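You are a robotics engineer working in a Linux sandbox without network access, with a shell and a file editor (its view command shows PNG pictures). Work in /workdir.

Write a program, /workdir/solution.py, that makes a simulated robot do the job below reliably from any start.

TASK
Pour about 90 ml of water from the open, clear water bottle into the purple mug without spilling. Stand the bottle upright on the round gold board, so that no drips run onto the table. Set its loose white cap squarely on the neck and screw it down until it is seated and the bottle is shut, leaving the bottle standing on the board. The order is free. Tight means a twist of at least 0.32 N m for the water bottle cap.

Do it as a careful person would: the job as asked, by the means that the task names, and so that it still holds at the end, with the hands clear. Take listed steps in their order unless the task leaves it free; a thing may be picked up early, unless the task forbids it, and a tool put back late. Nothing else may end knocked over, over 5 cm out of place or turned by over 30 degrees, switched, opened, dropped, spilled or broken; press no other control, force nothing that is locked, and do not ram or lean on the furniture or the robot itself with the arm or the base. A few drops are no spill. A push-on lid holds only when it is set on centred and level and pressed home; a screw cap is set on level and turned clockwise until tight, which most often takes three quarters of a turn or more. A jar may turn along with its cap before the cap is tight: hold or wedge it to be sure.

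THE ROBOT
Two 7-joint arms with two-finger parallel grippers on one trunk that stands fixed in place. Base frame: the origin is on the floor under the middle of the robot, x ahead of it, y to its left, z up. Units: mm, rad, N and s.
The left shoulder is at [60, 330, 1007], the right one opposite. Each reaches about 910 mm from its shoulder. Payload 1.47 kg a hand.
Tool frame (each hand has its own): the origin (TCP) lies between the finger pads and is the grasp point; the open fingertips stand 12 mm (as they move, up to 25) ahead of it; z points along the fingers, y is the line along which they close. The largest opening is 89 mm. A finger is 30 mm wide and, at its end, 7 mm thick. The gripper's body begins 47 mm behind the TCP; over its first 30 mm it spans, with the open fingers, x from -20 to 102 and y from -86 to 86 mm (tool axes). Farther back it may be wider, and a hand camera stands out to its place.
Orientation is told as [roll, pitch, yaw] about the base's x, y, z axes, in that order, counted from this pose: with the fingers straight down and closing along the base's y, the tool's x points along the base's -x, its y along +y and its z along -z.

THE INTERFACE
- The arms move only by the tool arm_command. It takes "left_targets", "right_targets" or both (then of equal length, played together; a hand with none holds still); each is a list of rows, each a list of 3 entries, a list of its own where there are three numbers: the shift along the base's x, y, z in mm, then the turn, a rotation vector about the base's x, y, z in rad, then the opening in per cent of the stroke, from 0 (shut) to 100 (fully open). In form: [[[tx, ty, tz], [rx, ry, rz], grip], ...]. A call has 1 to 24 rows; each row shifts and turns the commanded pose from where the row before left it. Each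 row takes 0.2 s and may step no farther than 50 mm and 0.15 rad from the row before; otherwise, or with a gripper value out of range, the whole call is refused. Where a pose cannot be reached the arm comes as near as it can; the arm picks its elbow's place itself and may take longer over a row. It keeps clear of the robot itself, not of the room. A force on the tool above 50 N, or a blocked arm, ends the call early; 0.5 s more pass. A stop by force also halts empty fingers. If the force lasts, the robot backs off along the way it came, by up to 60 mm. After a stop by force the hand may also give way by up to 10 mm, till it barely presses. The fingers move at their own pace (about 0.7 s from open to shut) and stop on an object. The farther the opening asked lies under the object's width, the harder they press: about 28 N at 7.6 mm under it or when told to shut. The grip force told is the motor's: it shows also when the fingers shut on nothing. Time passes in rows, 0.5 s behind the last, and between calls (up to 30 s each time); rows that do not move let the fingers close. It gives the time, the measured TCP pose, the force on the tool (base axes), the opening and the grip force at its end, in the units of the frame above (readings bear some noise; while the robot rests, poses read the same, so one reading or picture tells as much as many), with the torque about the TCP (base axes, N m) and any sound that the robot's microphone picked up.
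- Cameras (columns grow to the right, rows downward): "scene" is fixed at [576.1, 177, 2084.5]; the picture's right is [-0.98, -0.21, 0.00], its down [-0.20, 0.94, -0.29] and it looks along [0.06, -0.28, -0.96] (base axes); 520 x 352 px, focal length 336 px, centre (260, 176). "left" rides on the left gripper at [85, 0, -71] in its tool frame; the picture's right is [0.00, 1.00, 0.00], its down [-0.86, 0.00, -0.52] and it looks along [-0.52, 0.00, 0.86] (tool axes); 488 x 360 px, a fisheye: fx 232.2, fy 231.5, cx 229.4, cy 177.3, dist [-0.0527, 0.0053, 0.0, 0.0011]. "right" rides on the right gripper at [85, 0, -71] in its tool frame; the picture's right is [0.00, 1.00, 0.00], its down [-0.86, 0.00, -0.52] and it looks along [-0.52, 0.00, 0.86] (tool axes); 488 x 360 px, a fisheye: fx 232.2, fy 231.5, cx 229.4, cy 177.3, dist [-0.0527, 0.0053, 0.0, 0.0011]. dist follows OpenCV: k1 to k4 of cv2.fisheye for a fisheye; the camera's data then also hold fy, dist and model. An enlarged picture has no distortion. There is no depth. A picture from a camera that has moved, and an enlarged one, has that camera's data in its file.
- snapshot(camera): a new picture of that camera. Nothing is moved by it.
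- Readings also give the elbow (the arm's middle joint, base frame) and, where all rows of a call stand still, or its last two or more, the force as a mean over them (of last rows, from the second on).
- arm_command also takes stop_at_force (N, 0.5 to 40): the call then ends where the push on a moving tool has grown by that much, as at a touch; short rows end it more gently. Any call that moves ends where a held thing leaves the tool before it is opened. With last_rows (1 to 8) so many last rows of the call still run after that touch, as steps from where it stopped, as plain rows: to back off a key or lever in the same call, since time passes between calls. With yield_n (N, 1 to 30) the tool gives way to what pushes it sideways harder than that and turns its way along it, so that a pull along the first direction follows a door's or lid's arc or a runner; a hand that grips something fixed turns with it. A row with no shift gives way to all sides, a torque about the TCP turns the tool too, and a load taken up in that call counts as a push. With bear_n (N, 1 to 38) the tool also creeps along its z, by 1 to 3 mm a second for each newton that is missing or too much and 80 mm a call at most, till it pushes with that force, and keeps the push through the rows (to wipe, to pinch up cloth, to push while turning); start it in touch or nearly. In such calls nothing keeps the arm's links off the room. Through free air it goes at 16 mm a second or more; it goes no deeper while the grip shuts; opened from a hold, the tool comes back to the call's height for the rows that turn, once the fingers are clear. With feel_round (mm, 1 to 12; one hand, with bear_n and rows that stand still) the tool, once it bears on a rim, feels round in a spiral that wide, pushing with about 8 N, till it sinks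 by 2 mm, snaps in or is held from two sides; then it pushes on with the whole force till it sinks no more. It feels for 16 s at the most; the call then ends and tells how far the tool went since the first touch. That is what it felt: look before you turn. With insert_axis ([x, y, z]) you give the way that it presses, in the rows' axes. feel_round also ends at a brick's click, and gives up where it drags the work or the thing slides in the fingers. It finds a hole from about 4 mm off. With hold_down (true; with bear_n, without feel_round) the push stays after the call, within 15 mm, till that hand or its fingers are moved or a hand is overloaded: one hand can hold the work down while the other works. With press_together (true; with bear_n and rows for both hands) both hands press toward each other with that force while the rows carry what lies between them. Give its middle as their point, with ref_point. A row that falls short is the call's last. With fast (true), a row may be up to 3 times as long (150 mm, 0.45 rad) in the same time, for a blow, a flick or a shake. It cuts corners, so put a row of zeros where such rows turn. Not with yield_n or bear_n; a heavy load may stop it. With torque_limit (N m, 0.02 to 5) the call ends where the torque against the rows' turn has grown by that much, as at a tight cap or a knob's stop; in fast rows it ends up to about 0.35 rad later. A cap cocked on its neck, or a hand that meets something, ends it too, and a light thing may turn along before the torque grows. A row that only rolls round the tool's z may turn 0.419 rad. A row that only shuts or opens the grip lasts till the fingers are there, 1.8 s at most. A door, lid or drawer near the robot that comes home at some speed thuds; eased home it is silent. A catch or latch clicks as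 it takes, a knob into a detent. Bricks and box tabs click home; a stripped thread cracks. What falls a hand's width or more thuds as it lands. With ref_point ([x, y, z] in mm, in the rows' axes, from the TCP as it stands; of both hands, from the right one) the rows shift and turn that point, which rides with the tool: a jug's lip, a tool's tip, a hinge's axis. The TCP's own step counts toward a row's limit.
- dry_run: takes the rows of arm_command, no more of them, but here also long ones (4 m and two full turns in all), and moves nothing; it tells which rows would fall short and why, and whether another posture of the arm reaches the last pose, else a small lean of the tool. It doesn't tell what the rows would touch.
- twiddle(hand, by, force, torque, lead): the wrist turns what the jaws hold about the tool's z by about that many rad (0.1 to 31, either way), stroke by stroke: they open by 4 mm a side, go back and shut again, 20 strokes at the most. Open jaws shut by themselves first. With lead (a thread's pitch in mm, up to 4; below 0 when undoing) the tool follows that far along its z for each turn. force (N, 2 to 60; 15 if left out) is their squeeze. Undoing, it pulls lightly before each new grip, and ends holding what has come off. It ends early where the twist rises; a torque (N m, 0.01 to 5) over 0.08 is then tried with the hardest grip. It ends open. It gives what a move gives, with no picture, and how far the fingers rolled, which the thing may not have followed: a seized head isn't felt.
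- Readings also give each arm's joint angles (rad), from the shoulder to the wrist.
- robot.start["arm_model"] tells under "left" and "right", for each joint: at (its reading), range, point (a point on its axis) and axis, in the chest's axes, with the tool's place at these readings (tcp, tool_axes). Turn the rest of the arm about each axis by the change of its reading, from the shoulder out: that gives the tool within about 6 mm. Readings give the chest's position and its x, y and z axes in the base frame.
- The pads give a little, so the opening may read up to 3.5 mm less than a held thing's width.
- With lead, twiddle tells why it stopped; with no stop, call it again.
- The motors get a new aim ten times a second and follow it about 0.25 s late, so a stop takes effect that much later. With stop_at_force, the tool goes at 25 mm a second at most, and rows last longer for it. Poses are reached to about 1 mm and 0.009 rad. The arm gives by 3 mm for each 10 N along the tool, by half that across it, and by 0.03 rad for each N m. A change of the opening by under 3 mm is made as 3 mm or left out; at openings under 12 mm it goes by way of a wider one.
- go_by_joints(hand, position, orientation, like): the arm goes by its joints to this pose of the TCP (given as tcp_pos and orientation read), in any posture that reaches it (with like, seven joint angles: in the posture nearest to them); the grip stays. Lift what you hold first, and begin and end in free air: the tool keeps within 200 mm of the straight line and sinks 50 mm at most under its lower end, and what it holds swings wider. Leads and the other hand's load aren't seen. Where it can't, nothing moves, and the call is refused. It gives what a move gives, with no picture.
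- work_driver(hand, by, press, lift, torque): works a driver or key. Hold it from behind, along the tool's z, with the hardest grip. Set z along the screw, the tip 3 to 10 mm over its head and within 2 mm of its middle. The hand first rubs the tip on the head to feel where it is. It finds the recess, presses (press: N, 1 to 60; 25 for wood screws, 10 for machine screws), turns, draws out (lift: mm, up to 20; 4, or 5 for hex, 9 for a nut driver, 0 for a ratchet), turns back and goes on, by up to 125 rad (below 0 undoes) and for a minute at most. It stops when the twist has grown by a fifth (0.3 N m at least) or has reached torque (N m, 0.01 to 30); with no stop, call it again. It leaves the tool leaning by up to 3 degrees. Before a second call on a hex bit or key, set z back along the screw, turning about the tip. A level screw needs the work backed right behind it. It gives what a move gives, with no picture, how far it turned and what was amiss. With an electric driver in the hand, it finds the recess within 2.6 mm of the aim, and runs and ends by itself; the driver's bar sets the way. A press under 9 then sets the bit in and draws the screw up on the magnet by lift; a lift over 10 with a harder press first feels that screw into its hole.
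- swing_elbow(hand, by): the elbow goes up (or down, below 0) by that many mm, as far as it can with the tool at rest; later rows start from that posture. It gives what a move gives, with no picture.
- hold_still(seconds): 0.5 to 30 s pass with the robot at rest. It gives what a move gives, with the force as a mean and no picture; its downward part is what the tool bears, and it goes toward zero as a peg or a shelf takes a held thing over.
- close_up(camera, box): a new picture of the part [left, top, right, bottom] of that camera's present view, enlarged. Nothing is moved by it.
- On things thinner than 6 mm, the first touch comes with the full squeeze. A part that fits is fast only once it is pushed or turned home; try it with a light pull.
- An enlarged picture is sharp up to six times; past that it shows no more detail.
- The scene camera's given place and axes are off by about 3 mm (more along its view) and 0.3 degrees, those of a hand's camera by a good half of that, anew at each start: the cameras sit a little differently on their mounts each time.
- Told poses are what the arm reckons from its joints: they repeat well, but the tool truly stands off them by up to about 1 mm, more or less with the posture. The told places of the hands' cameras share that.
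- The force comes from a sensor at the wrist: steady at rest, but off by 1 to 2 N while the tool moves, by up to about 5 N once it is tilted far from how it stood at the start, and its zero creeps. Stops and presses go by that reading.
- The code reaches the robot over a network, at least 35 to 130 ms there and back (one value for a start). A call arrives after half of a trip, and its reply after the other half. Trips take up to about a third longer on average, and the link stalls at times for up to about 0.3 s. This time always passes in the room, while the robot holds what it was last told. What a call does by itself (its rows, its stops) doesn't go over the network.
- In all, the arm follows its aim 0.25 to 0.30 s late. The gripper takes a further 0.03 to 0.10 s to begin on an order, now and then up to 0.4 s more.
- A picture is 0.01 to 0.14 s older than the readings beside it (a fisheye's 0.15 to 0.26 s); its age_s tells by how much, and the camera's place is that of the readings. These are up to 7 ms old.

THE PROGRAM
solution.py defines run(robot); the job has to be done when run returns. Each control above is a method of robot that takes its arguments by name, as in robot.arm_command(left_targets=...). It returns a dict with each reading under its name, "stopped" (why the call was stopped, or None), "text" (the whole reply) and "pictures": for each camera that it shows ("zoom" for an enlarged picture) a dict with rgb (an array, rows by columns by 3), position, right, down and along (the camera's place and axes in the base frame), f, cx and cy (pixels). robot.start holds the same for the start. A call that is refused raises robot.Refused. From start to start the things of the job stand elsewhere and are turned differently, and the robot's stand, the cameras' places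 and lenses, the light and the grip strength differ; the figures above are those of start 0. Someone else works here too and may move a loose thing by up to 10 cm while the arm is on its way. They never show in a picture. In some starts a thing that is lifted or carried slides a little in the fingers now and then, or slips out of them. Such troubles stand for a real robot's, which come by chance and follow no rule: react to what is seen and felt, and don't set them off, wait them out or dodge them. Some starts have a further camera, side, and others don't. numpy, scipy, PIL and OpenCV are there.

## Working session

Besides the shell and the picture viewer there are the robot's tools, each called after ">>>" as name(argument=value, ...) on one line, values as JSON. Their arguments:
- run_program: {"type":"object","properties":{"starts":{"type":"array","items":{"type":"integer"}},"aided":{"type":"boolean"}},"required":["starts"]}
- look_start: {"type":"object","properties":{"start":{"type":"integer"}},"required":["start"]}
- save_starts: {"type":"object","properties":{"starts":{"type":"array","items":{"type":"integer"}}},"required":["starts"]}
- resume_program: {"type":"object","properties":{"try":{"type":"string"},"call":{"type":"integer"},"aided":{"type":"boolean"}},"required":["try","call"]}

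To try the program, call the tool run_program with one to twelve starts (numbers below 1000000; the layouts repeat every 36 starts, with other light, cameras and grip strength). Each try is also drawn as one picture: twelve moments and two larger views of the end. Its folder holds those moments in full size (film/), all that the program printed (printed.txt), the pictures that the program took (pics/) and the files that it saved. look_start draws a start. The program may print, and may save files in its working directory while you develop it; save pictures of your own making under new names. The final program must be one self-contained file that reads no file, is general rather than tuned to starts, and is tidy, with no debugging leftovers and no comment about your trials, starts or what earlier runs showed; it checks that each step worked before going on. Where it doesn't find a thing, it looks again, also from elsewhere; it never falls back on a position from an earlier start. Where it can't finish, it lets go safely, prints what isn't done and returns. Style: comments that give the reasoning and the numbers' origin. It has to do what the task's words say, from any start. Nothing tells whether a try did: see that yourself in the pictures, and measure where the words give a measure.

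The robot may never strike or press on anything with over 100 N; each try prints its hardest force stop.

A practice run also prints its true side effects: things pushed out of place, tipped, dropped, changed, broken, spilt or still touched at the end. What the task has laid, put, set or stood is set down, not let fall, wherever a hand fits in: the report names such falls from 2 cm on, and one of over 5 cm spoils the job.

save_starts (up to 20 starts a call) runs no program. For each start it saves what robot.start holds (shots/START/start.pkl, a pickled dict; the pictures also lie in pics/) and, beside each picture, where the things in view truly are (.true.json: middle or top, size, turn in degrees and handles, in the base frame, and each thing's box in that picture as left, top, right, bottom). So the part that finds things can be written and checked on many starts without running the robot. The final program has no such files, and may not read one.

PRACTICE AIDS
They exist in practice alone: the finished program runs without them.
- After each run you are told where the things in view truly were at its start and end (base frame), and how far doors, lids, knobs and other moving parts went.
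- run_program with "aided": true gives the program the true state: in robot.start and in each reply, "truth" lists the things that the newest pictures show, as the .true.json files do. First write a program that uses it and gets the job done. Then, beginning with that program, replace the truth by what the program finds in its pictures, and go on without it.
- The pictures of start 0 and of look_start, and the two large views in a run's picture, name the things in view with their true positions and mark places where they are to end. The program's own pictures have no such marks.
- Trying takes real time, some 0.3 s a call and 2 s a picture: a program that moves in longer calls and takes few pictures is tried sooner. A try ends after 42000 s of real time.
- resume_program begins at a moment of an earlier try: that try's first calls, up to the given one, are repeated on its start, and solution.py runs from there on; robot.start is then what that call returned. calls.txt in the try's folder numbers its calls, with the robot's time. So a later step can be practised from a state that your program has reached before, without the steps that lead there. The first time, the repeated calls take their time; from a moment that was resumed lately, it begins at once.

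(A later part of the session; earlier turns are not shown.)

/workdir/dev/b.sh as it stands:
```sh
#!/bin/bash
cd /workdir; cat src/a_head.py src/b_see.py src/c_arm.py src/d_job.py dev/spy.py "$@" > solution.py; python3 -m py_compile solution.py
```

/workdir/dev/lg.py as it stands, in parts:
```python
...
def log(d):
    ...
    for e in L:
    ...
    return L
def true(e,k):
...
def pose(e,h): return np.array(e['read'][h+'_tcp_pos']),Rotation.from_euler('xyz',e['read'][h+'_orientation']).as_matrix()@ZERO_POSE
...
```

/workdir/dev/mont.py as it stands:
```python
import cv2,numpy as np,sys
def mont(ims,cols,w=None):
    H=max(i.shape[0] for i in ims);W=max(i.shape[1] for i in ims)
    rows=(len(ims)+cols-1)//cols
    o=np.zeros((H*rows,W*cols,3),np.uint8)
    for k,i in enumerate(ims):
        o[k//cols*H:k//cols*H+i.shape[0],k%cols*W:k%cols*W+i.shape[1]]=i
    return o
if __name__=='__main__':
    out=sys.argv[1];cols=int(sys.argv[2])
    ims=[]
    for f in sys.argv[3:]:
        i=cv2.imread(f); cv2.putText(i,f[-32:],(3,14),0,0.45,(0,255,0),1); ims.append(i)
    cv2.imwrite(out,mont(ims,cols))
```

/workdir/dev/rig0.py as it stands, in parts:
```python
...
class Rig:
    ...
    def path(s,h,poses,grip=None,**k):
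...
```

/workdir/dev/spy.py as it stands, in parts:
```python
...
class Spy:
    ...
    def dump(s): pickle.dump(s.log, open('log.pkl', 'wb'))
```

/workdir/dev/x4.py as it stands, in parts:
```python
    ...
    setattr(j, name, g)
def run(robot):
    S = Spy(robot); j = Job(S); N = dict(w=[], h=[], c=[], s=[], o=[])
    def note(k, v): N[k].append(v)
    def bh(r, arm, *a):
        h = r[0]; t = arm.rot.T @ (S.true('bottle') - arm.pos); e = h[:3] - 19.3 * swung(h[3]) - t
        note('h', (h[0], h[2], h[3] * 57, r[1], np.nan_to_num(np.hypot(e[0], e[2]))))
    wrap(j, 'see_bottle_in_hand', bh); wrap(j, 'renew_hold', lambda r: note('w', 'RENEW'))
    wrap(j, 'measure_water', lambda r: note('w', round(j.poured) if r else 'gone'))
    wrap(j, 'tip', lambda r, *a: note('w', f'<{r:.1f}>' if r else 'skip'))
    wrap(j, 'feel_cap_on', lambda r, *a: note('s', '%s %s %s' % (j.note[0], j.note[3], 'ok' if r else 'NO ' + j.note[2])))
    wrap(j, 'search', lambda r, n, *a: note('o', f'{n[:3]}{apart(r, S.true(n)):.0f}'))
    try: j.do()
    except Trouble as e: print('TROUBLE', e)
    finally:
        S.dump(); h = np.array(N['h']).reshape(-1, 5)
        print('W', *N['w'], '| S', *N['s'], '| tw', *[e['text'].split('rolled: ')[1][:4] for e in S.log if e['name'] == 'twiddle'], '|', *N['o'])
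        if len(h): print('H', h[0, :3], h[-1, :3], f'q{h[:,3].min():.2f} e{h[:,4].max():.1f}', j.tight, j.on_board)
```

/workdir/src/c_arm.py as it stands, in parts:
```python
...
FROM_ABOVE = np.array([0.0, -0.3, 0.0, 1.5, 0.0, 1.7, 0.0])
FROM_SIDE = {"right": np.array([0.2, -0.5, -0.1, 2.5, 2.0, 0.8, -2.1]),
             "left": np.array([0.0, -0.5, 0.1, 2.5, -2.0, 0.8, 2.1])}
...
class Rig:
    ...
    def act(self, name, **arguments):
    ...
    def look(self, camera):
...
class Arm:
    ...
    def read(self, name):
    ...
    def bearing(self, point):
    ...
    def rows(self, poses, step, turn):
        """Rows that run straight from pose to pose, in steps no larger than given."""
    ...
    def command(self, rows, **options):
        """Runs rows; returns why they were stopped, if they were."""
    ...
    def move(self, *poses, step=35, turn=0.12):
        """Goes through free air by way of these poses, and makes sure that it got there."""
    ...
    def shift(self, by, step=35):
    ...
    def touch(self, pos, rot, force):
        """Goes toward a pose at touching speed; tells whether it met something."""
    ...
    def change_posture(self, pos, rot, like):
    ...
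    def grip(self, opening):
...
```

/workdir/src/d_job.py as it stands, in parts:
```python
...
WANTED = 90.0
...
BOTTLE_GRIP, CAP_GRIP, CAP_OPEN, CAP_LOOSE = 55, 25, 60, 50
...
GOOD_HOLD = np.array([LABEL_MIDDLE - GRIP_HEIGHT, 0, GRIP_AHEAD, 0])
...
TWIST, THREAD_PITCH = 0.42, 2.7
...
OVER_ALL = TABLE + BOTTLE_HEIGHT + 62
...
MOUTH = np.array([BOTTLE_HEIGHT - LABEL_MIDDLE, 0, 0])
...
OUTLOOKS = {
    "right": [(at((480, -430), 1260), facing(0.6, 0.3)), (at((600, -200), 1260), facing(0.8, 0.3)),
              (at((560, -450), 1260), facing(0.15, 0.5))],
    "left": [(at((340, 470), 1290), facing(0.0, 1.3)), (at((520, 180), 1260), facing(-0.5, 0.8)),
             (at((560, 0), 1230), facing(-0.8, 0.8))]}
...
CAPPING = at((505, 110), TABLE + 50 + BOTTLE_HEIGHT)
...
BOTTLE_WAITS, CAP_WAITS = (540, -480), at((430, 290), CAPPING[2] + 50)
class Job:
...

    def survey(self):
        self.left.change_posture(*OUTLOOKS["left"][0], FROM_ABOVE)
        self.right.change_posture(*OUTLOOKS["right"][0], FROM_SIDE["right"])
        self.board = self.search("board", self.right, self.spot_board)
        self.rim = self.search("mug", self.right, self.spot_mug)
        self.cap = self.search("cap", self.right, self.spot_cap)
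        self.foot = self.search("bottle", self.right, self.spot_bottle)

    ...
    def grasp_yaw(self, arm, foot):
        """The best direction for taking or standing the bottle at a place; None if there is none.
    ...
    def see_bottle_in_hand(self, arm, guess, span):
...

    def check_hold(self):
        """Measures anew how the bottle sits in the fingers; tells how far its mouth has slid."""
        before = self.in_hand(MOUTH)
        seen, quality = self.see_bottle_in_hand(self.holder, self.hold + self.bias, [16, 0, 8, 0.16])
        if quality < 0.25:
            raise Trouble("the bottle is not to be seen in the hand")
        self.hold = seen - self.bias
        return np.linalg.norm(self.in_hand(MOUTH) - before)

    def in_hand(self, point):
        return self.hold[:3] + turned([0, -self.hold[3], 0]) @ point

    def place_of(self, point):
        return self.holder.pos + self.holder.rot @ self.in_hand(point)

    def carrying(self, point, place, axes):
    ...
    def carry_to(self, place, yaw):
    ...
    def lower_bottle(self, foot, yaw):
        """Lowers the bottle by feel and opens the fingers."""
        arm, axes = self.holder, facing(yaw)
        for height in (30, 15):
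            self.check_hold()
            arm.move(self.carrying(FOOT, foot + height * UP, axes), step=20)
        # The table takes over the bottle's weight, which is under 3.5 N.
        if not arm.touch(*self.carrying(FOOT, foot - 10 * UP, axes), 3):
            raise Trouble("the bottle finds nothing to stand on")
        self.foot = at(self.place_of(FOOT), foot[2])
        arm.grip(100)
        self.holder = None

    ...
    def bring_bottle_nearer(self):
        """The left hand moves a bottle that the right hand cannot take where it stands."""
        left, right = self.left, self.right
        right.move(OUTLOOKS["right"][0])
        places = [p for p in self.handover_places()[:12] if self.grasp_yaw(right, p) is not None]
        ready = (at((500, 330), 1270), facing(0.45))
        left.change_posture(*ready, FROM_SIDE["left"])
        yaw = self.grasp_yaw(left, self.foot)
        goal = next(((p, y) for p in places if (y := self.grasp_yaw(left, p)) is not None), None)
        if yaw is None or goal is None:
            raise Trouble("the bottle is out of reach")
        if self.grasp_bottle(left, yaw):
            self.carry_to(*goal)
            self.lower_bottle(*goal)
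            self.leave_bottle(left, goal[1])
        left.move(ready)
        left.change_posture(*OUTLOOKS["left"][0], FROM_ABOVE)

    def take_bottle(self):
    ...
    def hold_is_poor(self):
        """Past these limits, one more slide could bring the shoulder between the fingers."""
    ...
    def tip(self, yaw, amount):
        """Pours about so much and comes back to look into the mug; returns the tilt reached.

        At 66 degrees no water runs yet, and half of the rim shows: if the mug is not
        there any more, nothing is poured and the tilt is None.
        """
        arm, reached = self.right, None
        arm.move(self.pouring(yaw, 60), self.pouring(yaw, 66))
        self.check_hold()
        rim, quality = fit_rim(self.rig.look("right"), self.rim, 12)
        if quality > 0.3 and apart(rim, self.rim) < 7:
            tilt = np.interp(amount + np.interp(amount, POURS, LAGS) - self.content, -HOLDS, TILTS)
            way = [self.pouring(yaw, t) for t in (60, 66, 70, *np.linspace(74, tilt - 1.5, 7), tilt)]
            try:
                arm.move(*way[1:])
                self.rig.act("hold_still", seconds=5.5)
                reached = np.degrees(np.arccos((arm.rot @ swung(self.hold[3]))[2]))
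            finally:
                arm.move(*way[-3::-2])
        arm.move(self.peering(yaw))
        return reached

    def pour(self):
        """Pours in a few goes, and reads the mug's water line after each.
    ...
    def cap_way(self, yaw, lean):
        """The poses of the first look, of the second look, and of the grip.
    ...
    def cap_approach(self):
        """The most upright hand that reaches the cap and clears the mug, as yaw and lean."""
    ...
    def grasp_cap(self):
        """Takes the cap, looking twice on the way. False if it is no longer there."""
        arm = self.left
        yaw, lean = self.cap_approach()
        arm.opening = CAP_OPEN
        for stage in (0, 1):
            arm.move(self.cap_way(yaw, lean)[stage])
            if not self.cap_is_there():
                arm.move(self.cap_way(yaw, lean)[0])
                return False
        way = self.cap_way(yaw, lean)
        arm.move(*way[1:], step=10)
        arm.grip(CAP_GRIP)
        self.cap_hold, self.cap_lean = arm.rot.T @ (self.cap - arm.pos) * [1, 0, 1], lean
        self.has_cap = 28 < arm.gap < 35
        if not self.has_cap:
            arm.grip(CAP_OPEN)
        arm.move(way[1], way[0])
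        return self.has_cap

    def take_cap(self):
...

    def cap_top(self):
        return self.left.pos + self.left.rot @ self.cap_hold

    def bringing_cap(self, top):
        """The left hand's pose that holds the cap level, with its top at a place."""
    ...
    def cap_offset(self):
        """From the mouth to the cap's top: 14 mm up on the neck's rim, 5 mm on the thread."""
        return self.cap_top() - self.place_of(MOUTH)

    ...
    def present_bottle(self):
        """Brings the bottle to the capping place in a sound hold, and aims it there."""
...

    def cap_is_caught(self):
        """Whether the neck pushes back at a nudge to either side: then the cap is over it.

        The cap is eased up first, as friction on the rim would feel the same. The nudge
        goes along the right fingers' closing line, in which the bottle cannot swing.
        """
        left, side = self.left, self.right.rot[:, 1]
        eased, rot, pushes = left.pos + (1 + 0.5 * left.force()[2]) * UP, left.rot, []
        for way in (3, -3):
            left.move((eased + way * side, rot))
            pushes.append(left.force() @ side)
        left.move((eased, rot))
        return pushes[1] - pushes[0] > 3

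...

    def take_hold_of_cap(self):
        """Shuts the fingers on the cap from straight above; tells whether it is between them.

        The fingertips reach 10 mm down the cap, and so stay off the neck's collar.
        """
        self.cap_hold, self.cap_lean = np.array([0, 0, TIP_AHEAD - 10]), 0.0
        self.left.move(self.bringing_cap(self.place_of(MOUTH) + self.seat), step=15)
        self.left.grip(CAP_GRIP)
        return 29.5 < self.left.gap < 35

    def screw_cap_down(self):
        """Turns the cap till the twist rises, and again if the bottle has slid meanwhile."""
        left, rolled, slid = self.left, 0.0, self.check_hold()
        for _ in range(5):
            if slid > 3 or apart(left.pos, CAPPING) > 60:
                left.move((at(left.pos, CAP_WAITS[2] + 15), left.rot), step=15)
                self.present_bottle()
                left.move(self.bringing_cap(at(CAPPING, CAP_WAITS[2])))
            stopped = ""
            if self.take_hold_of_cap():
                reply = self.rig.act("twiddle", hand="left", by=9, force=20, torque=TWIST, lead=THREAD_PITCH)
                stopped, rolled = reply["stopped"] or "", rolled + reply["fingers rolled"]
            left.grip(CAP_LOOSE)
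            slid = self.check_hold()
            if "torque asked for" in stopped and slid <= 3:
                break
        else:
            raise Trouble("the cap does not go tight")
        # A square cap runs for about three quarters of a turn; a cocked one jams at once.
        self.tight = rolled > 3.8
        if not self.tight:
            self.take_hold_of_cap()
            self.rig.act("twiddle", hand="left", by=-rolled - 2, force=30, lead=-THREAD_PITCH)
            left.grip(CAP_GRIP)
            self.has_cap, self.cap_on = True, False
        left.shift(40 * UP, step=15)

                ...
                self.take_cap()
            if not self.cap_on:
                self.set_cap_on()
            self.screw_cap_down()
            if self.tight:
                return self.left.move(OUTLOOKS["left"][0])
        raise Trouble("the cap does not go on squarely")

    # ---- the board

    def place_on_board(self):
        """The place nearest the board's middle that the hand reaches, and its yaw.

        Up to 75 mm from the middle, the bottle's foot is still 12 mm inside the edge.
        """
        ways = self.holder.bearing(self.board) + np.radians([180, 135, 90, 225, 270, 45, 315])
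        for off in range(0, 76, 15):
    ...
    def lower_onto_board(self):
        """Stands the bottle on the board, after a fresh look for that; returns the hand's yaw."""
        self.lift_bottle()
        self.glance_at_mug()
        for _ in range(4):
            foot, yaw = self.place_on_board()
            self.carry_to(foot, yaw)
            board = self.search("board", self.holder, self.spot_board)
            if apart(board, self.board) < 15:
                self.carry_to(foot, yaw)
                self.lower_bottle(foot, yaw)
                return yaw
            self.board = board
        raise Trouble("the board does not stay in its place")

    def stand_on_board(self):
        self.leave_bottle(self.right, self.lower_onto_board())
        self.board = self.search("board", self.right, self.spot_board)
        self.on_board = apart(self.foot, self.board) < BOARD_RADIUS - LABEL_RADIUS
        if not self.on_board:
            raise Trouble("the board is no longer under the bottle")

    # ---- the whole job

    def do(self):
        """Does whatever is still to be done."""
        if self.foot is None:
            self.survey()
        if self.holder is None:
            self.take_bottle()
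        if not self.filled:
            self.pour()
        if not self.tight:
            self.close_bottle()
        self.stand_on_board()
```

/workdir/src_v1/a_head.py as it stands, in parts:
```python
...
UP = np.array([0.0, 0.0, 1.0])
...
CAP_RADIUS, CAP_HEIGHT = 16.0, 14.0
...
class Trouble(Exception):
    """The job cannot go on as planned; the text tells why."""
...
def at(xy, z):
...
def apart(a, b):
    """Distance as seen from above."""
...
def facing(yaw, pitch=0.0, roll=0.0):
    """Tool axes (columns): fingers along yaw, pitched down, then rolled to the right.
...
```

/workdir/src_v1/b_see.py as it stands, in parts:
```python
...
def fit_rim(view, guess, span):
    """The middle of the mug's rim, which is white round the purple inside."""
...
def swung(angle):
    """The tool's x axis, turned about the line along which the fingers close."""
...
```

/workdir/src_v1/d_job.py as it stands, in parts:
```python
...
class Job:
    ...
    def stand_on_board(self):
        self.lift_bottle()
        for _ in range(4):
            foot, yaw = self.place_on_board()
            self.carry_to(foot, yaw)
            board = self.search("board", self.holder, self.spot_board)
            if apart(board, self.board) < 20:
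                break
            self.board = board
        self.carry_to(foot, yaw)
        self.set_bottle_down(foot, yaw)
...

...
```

```bash
cd /workdir && cat > dev/v8.py <<'E'
import sys; sys.path.insert(0,'/workdir/dev')
from lg import *
for d in sys.argv[1:]:
    L=log(d); print(d)
    o=[]
    for i,e in enumerate(L):
        if 'feel_cap_on' in e['stack'] or 'cap_is_caught' in e['stack']:
            r=e['read']; pl,Rl=pose(e,'left'); pr,Rr=pose(e,'right'); F=facing(1.23)
            if 'pic' in e:
                o.append(f"TRUE cap-bot {F.T@(true(e,'cap')-true(e,'bottle'))} capL {Rl.T@(true(e,'cap')-pl)} tilt {e['T']['water bottle']['tilt']},{e['T'].get('water bottle cap',{}).get('tilt')}"); continue
            k='touch' if 'touch' in e['stack'] else 'feel' if 'feel_round' in e['args'] else 'still' if e['name']=='hold_still' else 'mv'
            if k=='mv':
                if 'cap_is_caught' not in e['stack']: print(*o,sep=' | '); o=[f"{i} t{e['t']:.0f}"]
                continue
            f=np.array(r['left_mean force'] if k=='still' else r['left_ft_force'])
            o.append(f"{k} {F.T@(pl-pr)} f{F.T@f}")
    print(*o,sep=' | ')
E
python3 dev/v8.py runs/018_start{3,8,25,7,15}
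```

```text
runs/018_start3

75 t103 | touch [115.8   0.9   3.5] f[0.7 0.1 0. ] | feel [107.3   1.4   5.1] f[ 1.7  0.1 -0.6] | TRUE cap-bot [104.    0.6   1.3] capL [-0.8  0.2 15.3] tilt 1,1 | still [107.2   1.1   5.2] f[ 0.3  0.3 -0.2] | still [107.2   1.5   5.2] f[-1.9 -2.3 -1.1] | still [109.5  -0.3   6.2] f[-0.3  0.4 -0.8]
88 t122 | touch [117.7   0.6   7.8] f[ 1.  -0.  -0.5] | feel [112.8  -3.4   3.7] f[ 2.  -0.1  0.2] | TRUE cap-bot [113.   -3.5   0.9] capL [-0.6 -0.3 13.1] tilt 1,3 | still [113.   -3.2   3.7] f[ 0.6  0.1 -0.2] | still [115.   -1.    3.9] f[-0.8 -0.7 -1.6] | still [116.   -5.8   3.7] f[-0.2  0.1 -0.1]
101 t146 | touch [117.4   0.3  -1.1] f[ 0.5 -0.1 -0. ] | feel [116.8   2.7   1. ] f[ 7.9 -1.3  2.4] | TRUE cap-bot [116.    1.9  -2.5] capL [-0.9 -0.2 13. ] tilt 2,3
135 t197 | touch [111.4  -0.3   4.8] f[ 2.4 -0.5 -0.4]
140 t203 | touch [119.8   4.8   4.6] f[0.7 0.2 0.1] | feel [119.7   1.7   4.8] f[ 7.7  1.1 -2.6] | TRUE cap-bot [113.    0.9   0.3] capL [-0.6 -0.1 12.7] tilt 0,1
147 t225 | touch [114.6  -4.    3.2] f[0.8 0.1 0. ] | TRUE cap-bot [112.   -5.4   0.2] capL [-1.3 -0.4 13. ] tilt 0,1 | still [114.9  -4.1   3.7] f[ 0.5  0.2 -0.1] | still [117.7  -1.    3.8] f[-0.2  0.   0. ] | still [116.5  -6.3   3.1] f[-0.1  0.2 -0. ]
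159 t238 | touch [119.7   0.4  10.6] f[ 1.3  0.  -0.3] | feel [118.5   1.6   8.9] f[ 7.5 -1.   3. ] | TRUE cap-bot [117.    1.2   5.7] capL [-1.1 -0.6 12.7] tilt 4,1
166 t260 | touch [119.    0.7  -5. ] f[0.5 0.2 0.2] | feel [118.4   1.2  -7.9] f[7.9 1.2 3.4] | TRUE cap-bot [119.    0.5 -10.4] capL [-1.  -0.3 10.7] tilt 1,1
runs/018_start8

65 t98 | touch [122.5  -4.3   1.1] f[2.2 0.4 0. ] | feel [114.   -2.7   2.3] f[ 3.2  0.2 -0. ] | TRUE cap-bot [104.   -0.3   0.9] capL [-1.5  0.5 20.9] tilt 1,1 | still [114.   -2.5   2.5] f[1.4 0.5 0.1] | still [116.8  -0.7   2.6] f[ 0.9 -0.2  0.1] | still [116.3  -4.7   2.5] f[ 0.5  1.5 -0.1]
78 t117 | touch [122.8  -2.3   3.8] f[ 1.7  0.9 -0.1] | feel [122.4  -2.9   4.4] f[ 8.3 -3.8 -2.3] | TRUE cap-bot [113.   -0.1   3.2] capL [-2.1  0.1 20.4] tilt 1,0
85 t140 | touch [122.8  -2.7  -3.4] f[2.5 0.4 0. ] | feel [113.8  -1.4   0.7] f[ 3.  -0.1  0.3] | TRUE cap-bot [104.    1.3  -0.6] capL [-1.2  0.6 20.4] tilt 1,1 | still [113.7  -1.5   0.9] f[1.3 0.3 0.2] | still [117.    0.9   1.1] f[ 1.  -0.9 -0.1] | still [117.   -3.6   0.9] f[ 0.7  1.7 -0.2]
98 t168 | touch [113.6  -2.5   0.9] f[ 1.9  0.8 -0. ] | TRUE cap-bot [104.    0.3  -0.9] capL [-1.8  0.7 20.5] tilt 0,0 | still [113.7  -2.5   1. ] f[ 1.5  0.7 -0.2] | still [113.5  -1.4   1.1] f[-0.7 -2.2 -0.7] | still [115.5  -4.3   1.4] f[ 0.8  1.8 -0.8]
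runs/018_start25

142 t169 | touch [115.3  -3.3   1.5] f[ 1.   0.1 -0.2] | feel [106.3  -3.8  -0.2] f[ 2.   0.4 -0.1] | TRUE cap-bot [104.   -1.6  -1.6] capL [-2.7 -0.5 22.4] tilt 1,1 | still [106.3  -3.7  -0.3] f[0.3 0.1 0.2] | still [109.8  -0.7  -0.1] f[ 0.1 -1.7  0.1] | still [108.6  -5.4  -0. ] f[-0.4 -0.2  0.1]
155 t189 | touch [115.3  -2.4   5.3] f[ 1.2 -0.4  0.1] | feel [115.1   1.4   2.2] f[7.8 0.3 3.3] | TRUE cap-bot [112.    2.8   1. ] capL [-3.1 -1.2 22.1] tilt 1,1
162 t211 | touch [114.9  -1.9  -2.8] f[ 1.1 -0.1 -0. ] | feel [106.5  -2.    1.4] f[ 2.1 -0.  -0.2] | TRUE cap-bot [104.   0.   0.] capL [-3.  -0.5 22.1] tilt 0,1 | still [106.3  -2.    1.3] f[ 0.2 -0.1  0.1] | still [106.2  -1.1   1.6] f[-2.7 -2.8 -1.1] | still [109.6  -3.8   2.3] f[-0.4 -0.  -0.2]
175 t234 | touch [106.4  -2.    0.3] f[ 1.4 -0.2 -0.5] | TRUE cap-bot [104.   0.   0.] capL [-3.1 -0.5 21.5] tilt 0,0 | still [106.3  -2.1   0.1] f[ 0.7 -0.2 -0.3] | still [106.4  -1.5   0.4] f[-1.2 -3.  -0.9] | still [109.   -4.6   0.7] f[-0.5  1.1 -0.1]
runs/018_start7

73 t105 | touch [109.2  -1.8   2. ] f[0.7 0.3 0.4] | TRUE cap-bot [104.   -0.9  -0.3] capL [-3.2  0.4 17.1] tilt 1,0 | still [109.1  -1.4   2.1] f[-0.3  0.5  0.3] | still [108.9  -0.5   2. ] f[-2.  -2.5  0.2] | still [109.8  -3.    2.4] f[ 0.1  2.4 -0.3]
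runs/018_start15

85 t108 | touch [118.6  -0.1   3.9] f[1.  0.3 0.2] | TRUE cap-bot [104.   -1.3   0.6] capL [-1.1  0.  19. ] tilt 1,1 | still [118.8   0.2   3.4] f[-0.1  0.3 -0.1] | still [118.7   1.    3.7] f[-1.9 -2.7 -0.6] | still [120.8  -2.6   4.3] f[ 0.6  1.4 -0.8]
```

```bash
cd /workdir && cat > dev/ed.py <<'E'
class Ed:
    def __init__(s,f): s.f=f; s.c=open(f).read()
    def rep(s,a,b):
        assert s.c.count(a)==1,(s.c.count(a),a); s.c=s.c.replace(a,b)
    def span(s,a,b,new):
        i=s.c.index(a); j=s.c.index(b,i) if b else len(s.c); s.c=s.c[:i]+new+s.c[j:]
    def save(s): open(s.f,'w').write(s.c)
E
python3 - <<'E'
import sys; sys.path.insert(0,'dev')
from ed import Ed
e=Ed('src/d_job.py'); rep,span=e.rep,e.span
span('    def survey(self):','        self.board = self.search','''    def park(self, arm):
        """Draws a hand back from whatever it is at, and takes it out of the other's way."""
        pos, rot = arm.pos, arm.rot
        if pos[2] < OVER_ALL + 25:
            back = pos - 75 * rot[:, 2] + 65 * UP
            arm.command(arm.rows([(back, rot), (at(pos - 190 * rot[:, 2], max(back[2], OVER_ALL)), rot)], 25, 0.1))
        arm.change_posture(*OUTLOOKS[arm.side][0], FROM_ABOVE if arm is self.left else FROM_SIDE["right"])

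    def survey(self):
        self.park(self.left)
        self.park(self.right)
''')
span('    def check_hold(self):','    def in_hand(self','''    def check_hold(self):
        """Measures anew how the bottle sits in the fingers; tells how far its mouth has slid.

        A bottle that is felt but not seen counts as having slid without limit.
        """
        if self.holder.gap < 51:
            self.holder = None
            raise Trouble("the bottle has slipped out of the hand")
        seen, quality = self.see_bottle_in_hand(self.holder, self.hold + self.bias, [16, 0, 8, 0.16])
        if quality < 0.3:
            return np.inf
        before, self.hold = self.in_hand(MOUTH), seen - self.bias
        return np.linalg.norm(self.in_hand(MOUTH) - before)

''')
rep('for height in (30, 15):','for height in (35, 18):')
rep('''        self.check_hold()
        return (np.abs(self.hold - GOOD_HOLD) > [16, 9, 7, 0.12]).any()''','''        return np.isinf(self.check_hold()) or (np.abs(self.hold - GOOD_HOLD) > [16, 9, 9, 0.12]).any()''')
rep('''        left.move(ready)
        left.change_posture(*OUTLOOKS["left"][0], FROM_ABOVE)
''','''        left.move(ready)
        self.park(left)
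''')
rep('''        self.check_hold()
        rim, quality = fit_rim(self.rig.look("right"), self.rim, 12)
        if quality > 0.3 and apart(rim, self.rim) < 7:''','''        rim, quality = fit_rim(self.rig.look("right"), self.rim, 12)
        if not self.hold_is_poor() and quality > 0.3 and apart(rim, self.rim) < 7:''')
rep('''        At 66 degrees no water runs yet, and half of the rim shows: if the mug is not
        there any more, nothing is poured and the tilt is None.''','''        At 66 degrees no water runs yet, and half of the rim shows: if the mug is not
        there any more, or the bottle has slid far, nothing is poured and the tilt is None.''')
rep('''        yaw, lean = self.cap_approach()
        arm.opening = CAP_OPEN
''','''        self.cap_yaw, lean = yaw, _ = self.cap_approach()
        arm.opening = CAP_OPEN
'''.replace('self.cap_yaw, lean = yaw, _ = ','yaw, lean = '))
rep('''        self.cap_hold, self.cap_lean = arm.rot.T @ (self.cap - arm.pos) * [1, 0, 1], lean
''','''        self.cap_hold = arm.rot.T @ (self.cap - arm.pos) * [1, 0, 1]
        self.cap_yaw, self.cap_lean = yaw, lean
''')
rep('''    def cap_top(self):''','''    def put_cap_back(self):
        left, way = self.left, self.cap_way(self.cap_yaw, self.cap_lean)
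        left.move(*way[:2])
        left.touch(way[2][0] - 6 * UP, way[2][1], 4)
        left.grip(CAP_OPEN)
        self.has_cap = False
        left.move(way[1], way[0], OUTLOOKS["left"][0])

    def cap_top(self):''')
span('    def cap_is_caught(self):','    def take_hold_of_cap','''    def lower_cap(self, off, start):
        """Lowers the cap by feel, so far off the mouth; tells how high over it its top rests."""
        left, aim = self.left, self.place_of(MOUTH) + off
        left.move(self.bringing_cap(at(aim, max(self.cap_top()[2], aim[2] + start))),
                  self.bringing_cap(aim + start * UP), step=15)
        left.touch(*self.bringing_cap(aim + (start - 20) * UP), 4)
        return self.cap_offset()[2]

    def feel_cap_on(self, off):
        """Lowers the cap onto the neck and circles till it sinks; tells whether it did.

        A first touch, well off the middle, tells the height of the neck's rim better than
        the camera can. Over the neck the cap comes to rest 9 mm lower, on the thread.
        """
        on_rim = self.lower_cap(8 * self.right.rot[:, 1], CAP_HEIGHT + 7)
        if abs(on_rim - CAP_HEIGHT) > 6:
            return False
        self.left.shift(5 * UP)
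        if on_rim - self.lower_cap(off, on_rim + 4) < 5.5:
            self.left.command([[[0, 0, 0], [0, 0, 0], CAP_GRIP]] * 2,
                              bear_n=8, feel_round=5, insert_axis=[0, 0, -1])
        return self.check_hold() < 6 and 5.5 < on_rim - self.cap_offset()[2] < 13

    def set_cap_on(self):
        """Brings both together and lets the cap find its way over the neck by feel."""
        left = self.left
        left.move(self.bringing_cap(CAP_WAITS))
        # Each pair of fingers centres its load, so the aim is least sure along the right hand.
        for across, along in ((0, 0), (0, 0), (0, 4), (0, -4), (4, 0), (-4, 0)):
            self.present_bottle()
            if left.gap < 28:
                self.has_cap = False
                raise Trouble("the cap has slipped out of the hand")
            if self.feel_cap_on(self.right.rot @ [0, across, along]):
                self.seat = self.cap_offset()
                left.grip(CAP_LOOSE)
                self.has_cap, self.cap_on = False, True
                return
            left.move(self.bringing_cap(at(self.cap_top(), CAPPING[2] + 35)), step=15)
        raise Trouble("the cap does not go over the neck")

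''')
rep('''        """From the mouth to the cap's top: 14 mm up on the neck's rim, 5 mm on the thread."""
''','''        """From the bottle's mouth to the cap's top."""
''')
span('    def screw_cap_down(self):','    # ---- the board','''    def turn_cap(self, by, **options):
        """Turns the cap, if it is found; tells how far, and whether the twist stopped it."""
        rolled, stopped = 0.0, ""
        if self.take_hold_of_cap():
            reply = self.rig.act("twiddle", hand="left", by=by, force=20,
                                 lead=THREAD_PITCH * np.sign(by), **options)
            rolled, stopped = reply["fingers rolled"], reply["stopped"] or ""
        if self.left.gap < 35:  # undoing ends with the cap in the hand
            self.left.touch(self.left.pos - 10 * UP, self.left.rot, 4)
        self.left.grip(CAP_LOOSE)
        return rolled, "torque asked for" in stopped

    def screw_cap_down(self):
        """Turns the cap till the twist rises, and again if the bottle has slid meanwhile."""
        left, rolled = self.left, 0.0
        astray = apart(left.pos, CAPPING) > 60 or self.check_hold() > 4
        for _ in range(6):
            if astray:
                left.move((at(left.pos, max(left.pos[2], CAP_WAITS[2] + 15)), left.rot), step=15)
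                self.present_bottle()
                left.move(self.bringing_cap(at(CAPPING, CAP_WAITS[2])))
            more, stiff = self.turn_cap(9, torque=TWIST)
            rolled += more
            astray = self.check_hold() > 4 or not stiff
            if not astray:
                # A square cap runs for about three quarters of a turn; a cocked one jams early.
                if rolled > 3.8:
                    self.tight = True
                    return left.move((left.pos + 40 * UP, left.rot), OUTLOOKS["left"][0])
                self.turn_cap(-rolled - 1)
                rolled = 0.0
        raise Trouble("the cap does not go tight")

''')
rep('apart(board, self.board) < 15','apart(board, self.board) < 20')
span('    # ---- the whole job',None,'''    # ---- the whole job

    def do(self):
        """Does whatever is still to be done."""
        if self.foot is None:
            self.survey()
        self.take_bottle()
        if not self.filled:
            self.pour()
        if not self.cap_on:
            self.take_cap()
            self.set_cap_on()
        if not self.tight:
            self.screw_cap_down()
        self.stand_on_board()

    def let_go(self):
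        """Sets down what the hands still hold, and takes them out of the way."""
        def free_left():
            if self.holder is not self.left:
                self.left.grip(CAP_GRIP if self.has_cap else CAP_OPEN)
                self.park(self.left)

        def onto_board():
            if self.holder is self.right:
                self.stand_on_board()

        def back_where_it_stood():
            if arm := self.holder:
                yaw = self.grasp_yaw(arm, self.foot) or arm.bearing(self.foot) + 0.45
                self.carry_to(self.foot, yaw)
                self.lower_bottle(self.foot, yaw)

        def free_both():
            for arm in (self.right, self.left):
                if arm is not self.holder:
                    self.park(arm)
            if self.has_cap:
                self.put_cap_back()

        for step in (free_left, onto_board, back_where_it_stood, free_both):
            try:
                step()
            except Trouble as trouble:
                print(f"While letting go: {trouble}.")

    def undone(self):
        steps = ((self.filled, f"the mug holds about {self.poured:.0f} ml instead of {WANTED:.0f}"),
                 (self.tight, "the cap is not screwed down"), (self.on_board, "the bottle is not on the board"))
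        return [text for done, text in steps if not done]
''')
e.save()
open('src/e_run.py','w').write('''

def run(robot):
    job = Job(robot)
    # After a trouble everything is set down, and what is left is begun with a fresh grip.
    for _ in range(3):
        try:
            job.do()
        except Trouble as trouble:
            print(f"Trouble: {trouble}.")
            job.let_go()
        if not job.undone():
            print(f"Done: about {job.poured:.0f} ml are in the mug, and the shut bottle is on the board.")
            return
    print("Not done: " + "; ".join(job.undone()) + ".")
''')
E
cat > dev/x5.py <<'E'
def wrap(j, name, fn):
    f = getattr(j, name)
    def g(*a, **k):
        r = f(*a, **k); fn(r, *a); return r
    setattr(j, name, g)
def hooks(j, S): pass
def run(robot):
    S = Spy(robot); j = Job(S); N = dict(w=[], h=[], c=[], s=[], o=[])
    def note(k, v): N[k].append(v)
    def bh(r, arm, *a):
        h = r[0]; t = arm.rot.T @ (S.true('bottle') - arm.pos); e = h[:3] - 19.3 * swung(h[3]) - t
        note('h', (h[0], h[2], h[3] * 57, r[1], np.nan_to_num(np.hypot(e[0], e[2]))))
    wrap(j, 'see_bottle_in_hand', bh); wrap(j, 'renew_hold', lambda r: note('w', 'RENEW'))
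    wrap(j, 'measure_water', lambda r: note('w', round(j.poured) if r else 'gone'))
    wrap(j, 'tip', lambda r, *a: r or note('w', 'skip'))
    wrap(j, 'lower_cap', lambda r, *a: note('s', f'{r:.1f}'))
    wrap(j, 'feel_cap_on', lambda r, *a: note('s', '%s%s' % (j.right.rot.T @ j.cap_offset(), 'ok' if r else 'NO')))
    wrap(j, 'turn_cap', lambda r, *a: note('c', f'{r[0]:.2f}' + '?' * (not r[1])))
    wrap(j, 'search', lambda r, n, *a: apart(r, S.true(n)) > 14 and note('o', f'{n[:3]}{apart(r, S.true(n)):.0f}'))
    hooks(j, S)
    try:
        for _ in range(3):
            try: j.do()
            except Trouble as e: print('TROUBLE', len(S.log), e); j.let_go()
            if not j.undone(): break
    finally:
        S.dump(); h = np.array(N['h']).reshape(-1, 5)
        print('W', *N['w'], '| S', *N['s'], '| tw', *N['c'], '|', *N['o'], *(['H', h[-1, :3], f'q{h[:,3].min():.2f} e{h[:,4].max():.1f}'] if len(h) else []), j.undone() or 'DONE')
E
dev/b.sh dev/x5.py
```

```text
(no output)
```

>>> run_program(starts=[3,8,25,28,30,33,14,20], aided=true)

```text
start 3: the program ran to its end; ended at 158 s after 100 calls; force stops 0; side effects: none; picture: runs/019_start3/film.png
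truly, at the start (base frame, mm): water bottle middle [705.0, 263.0, 1006.0], turned 88.0 degrees; purple mug middle [675.0, -356.0, 946.0], turned -61.0 degrees; gold cake board middle [778.0, 79.0, 901.0], turned 175.0 degrees; water bottle cap middle [588.0, -68.0, 907.0], turned 0.0 degrees
truly, at the end (base frame, mm): water bottle middle [777.0, 85.0, 1009.0], turned 81.0 degrees; purple mug middle [675.0, -356.0, 946.0], turned -61.0 degrees; gold cake board middle [778.0, 79.0, 901.0], turned 175.0 degrees; water bottle cap middle [777.0, 85.0, 1110.0], turned 99.0 degrees; shaker lid middle [335.0, 830.0, 1093.0], turned 0.0 degrees
truly, parts that move: gas lighter trigger slides from 0 (shut) to 6 (open) mm: -0 at the start, -0 to -0 on the way, -0 at the end
W 0 57 86 | S 14.3 14.0 [5.1 2.  0.2]ok | tw 4.61 | H [ 8.9  1.6 -1. ] q0.60 e1.5 DONE

start 8: the program ran to its end; ended at 218 s after 139 calls; force stops 0; side effects: none; picture: runs/019_start8/film.png
truly, at the start (base frame, mm): water bottle middle [665.0, 185.0, 1006.0], turned 3.0 degrees; purple mug middle [553.0, -398.0, 946.0], turned -5.0 degrees; gold cake board middle [954.0, -196.0, 901.0], turned -162.0 degrees
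truly, at the end (base frame, mm): water bottle middle [949.0, -200.0, 1009.0], turned -17.0 degrees; purple mug middle [574.0, -400.0, 946.0], turned -2.0 degrees; gold cake board middle [954.0, -196.0, 901.0], turned -162.0 degrees; water bottle cap middle [949.0, -200.0, 1110.0], turned 70.0 degrees
truly, parts that move: gas lighter trigger slides from 0 (shut) to 6 (open) mm: -0 at the start, -0 to -0 on the way, -0 at the end
W 0 0 61 96 RENEW | S 13.7 13.6 [5.4 1.1 1. ]ok | tw 4.66 | H [11.2  3.8 -1.9] q0.45 e1.9 DONE

start 25: the program ran to its end; ended at 208 s after 155 calls; force stops 0; side effects: none; picture: runs/019_start25/film.png
truly, at the start (base frame, mm): water bottle middle [808.0, 214.0, 1006.0], turned -155.0 degrees; purple mug middle [555.0, -284.0, 946.0], turned 131.0 degrees; gold cake board middle [821.0, -76.0, 901.0], turned 156.0 degrees; water bottle cap middle [588.0, -118.0, 907.0], turned 0.0 degrees
truly, at the end (base frame, mm): water bottle middle [817.0, -61.0, 1009.0], turned 152.0 degrees; purple mug middle [555.0, -284.0, 946.0], turned 131.0 degrees; gold cake board middle [821.0, -76.0, 901.0], turned 156.0 degrees; water bottle cap middle [817.0, -61.0, 1110.0], turned 69.0 degrees
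truly, parts that move: gas lighter trigger slides from 0 (shut) to 6 (open) mm: -0 at the start, -0 to -0 on the way, -0 at the end
W 0 33 69 92 | S 12.8 12.8 [ 3.6 -0.8 -1. ]ok | tw 4.68 | H [ 5.  -0.6 -2.6] q0.58 e1.7 DONE

start 28: the program ran to its end; ended at 180 s after 109 calls; force stops 0; side effects: none; picture: runs/019_start28/film.png
truly, at the start (base frame, mm): water bottle middle [526.0, 236.0, 1006.0], turned -89.0 degrees; purple mug middle [594.0, -357.0, 946.0], turned -82.0 degrees; gold cake board middle [925.0, -156.0, 901.0], turned 178.0 degrees
truly, at the end (base frame, mm): water bottle middle [933.0, -151.0, 1009.0], turned -141.0 degrees; purple mug middle [594.0, -357.0, 946.0], turned -82.0 degrees; gold cake board middle [925.0, -156.0, 901.0], turned 178.0 degrees; water bottle cap middle [933.0, -151.0, 1110.0], turned 57.0 degrees
truly, parts that move: gas lighter trigger slides from 0 (shut) to 6 (open) mm: -0 at the start, -0 to -0 on the way, -0 at the end
W 0 51 89 | S 13.7 5.3 [ 5.6 -0.1 -0.2]ok | tw 4.57 0.02 | H [14.7  2.1  0. ] q0.64 e1.7 DONE

start 30: the program ran to its end; ended at 160 s after 109 calls; force stops 0; side effects: none; picture: runs/019_start30/film.png
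truly, at the start (base frame, mm): water bottle middle [686.0, 112.0, 1006.0], turned 99.0 degrees; purple mug middle [678.0, -336.0, 946.0], turned -175.0 degrees; gold cake board middle [854.0, -125.0, 901.0], turned -81.0 degrees; shaker lid middle [285.0, 730.0, 1093.0], turned 0.0 degrees; shaker cup middle [285.0, 730.0, 1005.0], turned 0.0 degrees; sanitiser spray trigger middle [232.0, 900.0, 1145.0], turned to -0.0 degrees (shut 0.0, open 20.0)
truly, at the end (base frame, mm): water bottle middle [856.0, -125.0, 1009.0], turned 61.0 degrees; purple mug middle [678.0, -336.0, 946.0], turned -175.0 degrees; gold cake board middle [854.0, -125.0, 901.0], turned -81.0 degrees; water bottle cap middle [856.0, -125.0, 1110.0], turned 62.0 degrees; shaker lid middle [285.0, 730.0, 1093.0], turned 0.0 degrees; shaker cup middle [285.0, 730.0, 1005.0], turned 0.0 degrees
truly, parts that move: sanitiser spray trigger turns from 0 (shut) to 20 (open) degrees: -0 at the start, -0 to -0 on the way, -0 at the end; gas lighter trigger slides from 0 (shut) to 6 (open) mm: -0 at the start, -0 to -0 on the way, -0 at the end
W 0 32 77 93 | S 14.5 6.0 [ 6.1  1.1 -0.4]ok | tw 4.66 | H [14.3  5.4  0.3] q0.59 e3.2 DONE

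start 33: the program ran to its end; ended at 183 s after 118 calls; force stops 0; side effects: none; picture: runs/019_start33/film.png
truly, at the start (base frame, mm): water bottle middle [547.0, 233.0, 1006.0], turned -124.0 degrees; purple mug middle [682.0, -382.0, 946.0], turned -24.0 degrees; gold cake board middle [857.0, -112.0, 901.0], turned -105.0 degrees; water bottle cap middle [588.0, -168.0, 907.0], turned 0.0 degrees
truly, at the end (base frame, mm): water bottle middle [861.0, -111.0, 1009.0], turned 178.0 degrees; purple mug middle [682.0, -382.0, 946.0], turned -24.0 degrees; gold cake board middle [857.0, -112.0, 901.0], turned -105.0 degrees; water bottle cap middle [861.0, -111.0, 1110.0], turned 59.0 degrees; shaker lid middle [335.0, 730.0, 1093.0], turned 0.0 degrees; shaker cup middle [335.0, 730.0, 1005.0], turned 0.0 degrees
truly, parts that move: gas lighter trigger slides from 0 (shut) to 6 (open) mm: -0 at the start, -0 to -0 on the way, -0 at the end
W 0 26 72 92 | S 14.3 14.4 [14.3 -0.8  3.7]NO 14.4 5.5 [ 5.2 -0.6 -1. ]ok | tw 4.71 | H [14.6  3.3 -1.3] q0.65 e1.8 DONE

start 14: the program ran to its end; ended at 173 s after 115 calls; force stops 0; side effects: none; picture: runs/019_start14/film.png
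truly, at the start (base frame, mm): water bottle middle [715.0, 209.0, 1006.0], turned -34.0 degrees; purple mug middle [591.0, -360.0, 946.0], turned -157.0 degrees; gold cake board middle [771.0, -26.0, 901.0], turned -174.0 degrees; shaker lid middle [335.0, 830.0, 1093.0], turned 0.0 degrees; shaker cup middle [335.0, 830.0, 1005.0], turned 0.0 degrees; sanitiser spray trigger middle [282.0, 1000.0, 1145.0], turned to -0.0 degrees (shut 0.0, open 20.0); water bottle cap middle [588.0, -68.0, 907.0], turned 0.0 degrees; red spatula middle [602.0, 846.0, 971.0], turned 0.0 degrees; sponge middle [375.0, 955.0, 940.0]; soap dish middle [375.0, 955.0, 947.0], turned 0.0 degrees; sanitiser spray middle [245.0, 1000.0, 1055.0], turned -180.0 degrees
truly, at the end (base frame, mm): water bottle middle [769.0, -30.0, 1009.0], turned -63.0 degrees; purple mug middle [591.0, -360.0, 946.0], turned -157.0 degrees; gold cake board middle [771.0, -26.0, 901.0], turned -174.0 degrees; water bottle cap middle [769.0, -30.0, 1110.0], turned 66.0 degrees; shaker lid middle [335.0, 830.0, 1093.0], turned 0.0 degrees
truly, parts that move: sanitiser spray trigger turns from 0 (shut) to 20 (open) degrees: -0 at the start, -0 to -0 on the way, -0 at the end; gas lighter trigger slides from 0 (shut) to 6 (open) mm: -0 at the start, -0 to -0 on the way, -0 at the end
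W 0 29 77 82 87 | S 13.0 4.7 [ 4.5  1.1 -0.8]ok | tw 4.66 | H [-3.4 -3.5 -7.8] q0.40 e2.7 DONE

start 20: the program ran to its end; ended at 182 s after 110 calls; force stops 0; side effects: none; picture: runs/019_start20/film.png
truly, at the start (base frame, mm): water bottle middle [726.0, 109.0, 1006.0], turned 67.0 degrees; purple mug middle [738.0, -379.0, 946.0], turned -110.0 degrees; gold cake board middle [823.0, -111.0, 901.0], turned -106.0 degrees
truly, at the end (base frame, mm): water bottle middle [820.0, -112.0, 1009.0], turned 49.0 degrees; purple mug middle [738.0, -379.0, 946.0], turned -110.0 degrees; gold cake board middle [823.0, -111.0, 901.0], turned -106.0 degrees; water bottle cap middle [820.0, -112.0, 1110.0], turned 84.0 degrees; shaker lid middle [385.0, 730.0, 1093.0], turned 0.0 degrees; shaker cup middle [385.0, 730.0, 1005.0], turned 0.0 degrees
truly, parts that move: gas lighter trigger slides from 0 (shut) to 6 (open) mm: -0 at the start, -0 to -0 on the way, -0 at the end
W 0 5 57 86 | S 13.9 14.0 [ 4.9  0.  -1.2]ok | tw 4.61 | H [13.3  6.1 -0.4] q0.60 e1.7 DONE
```

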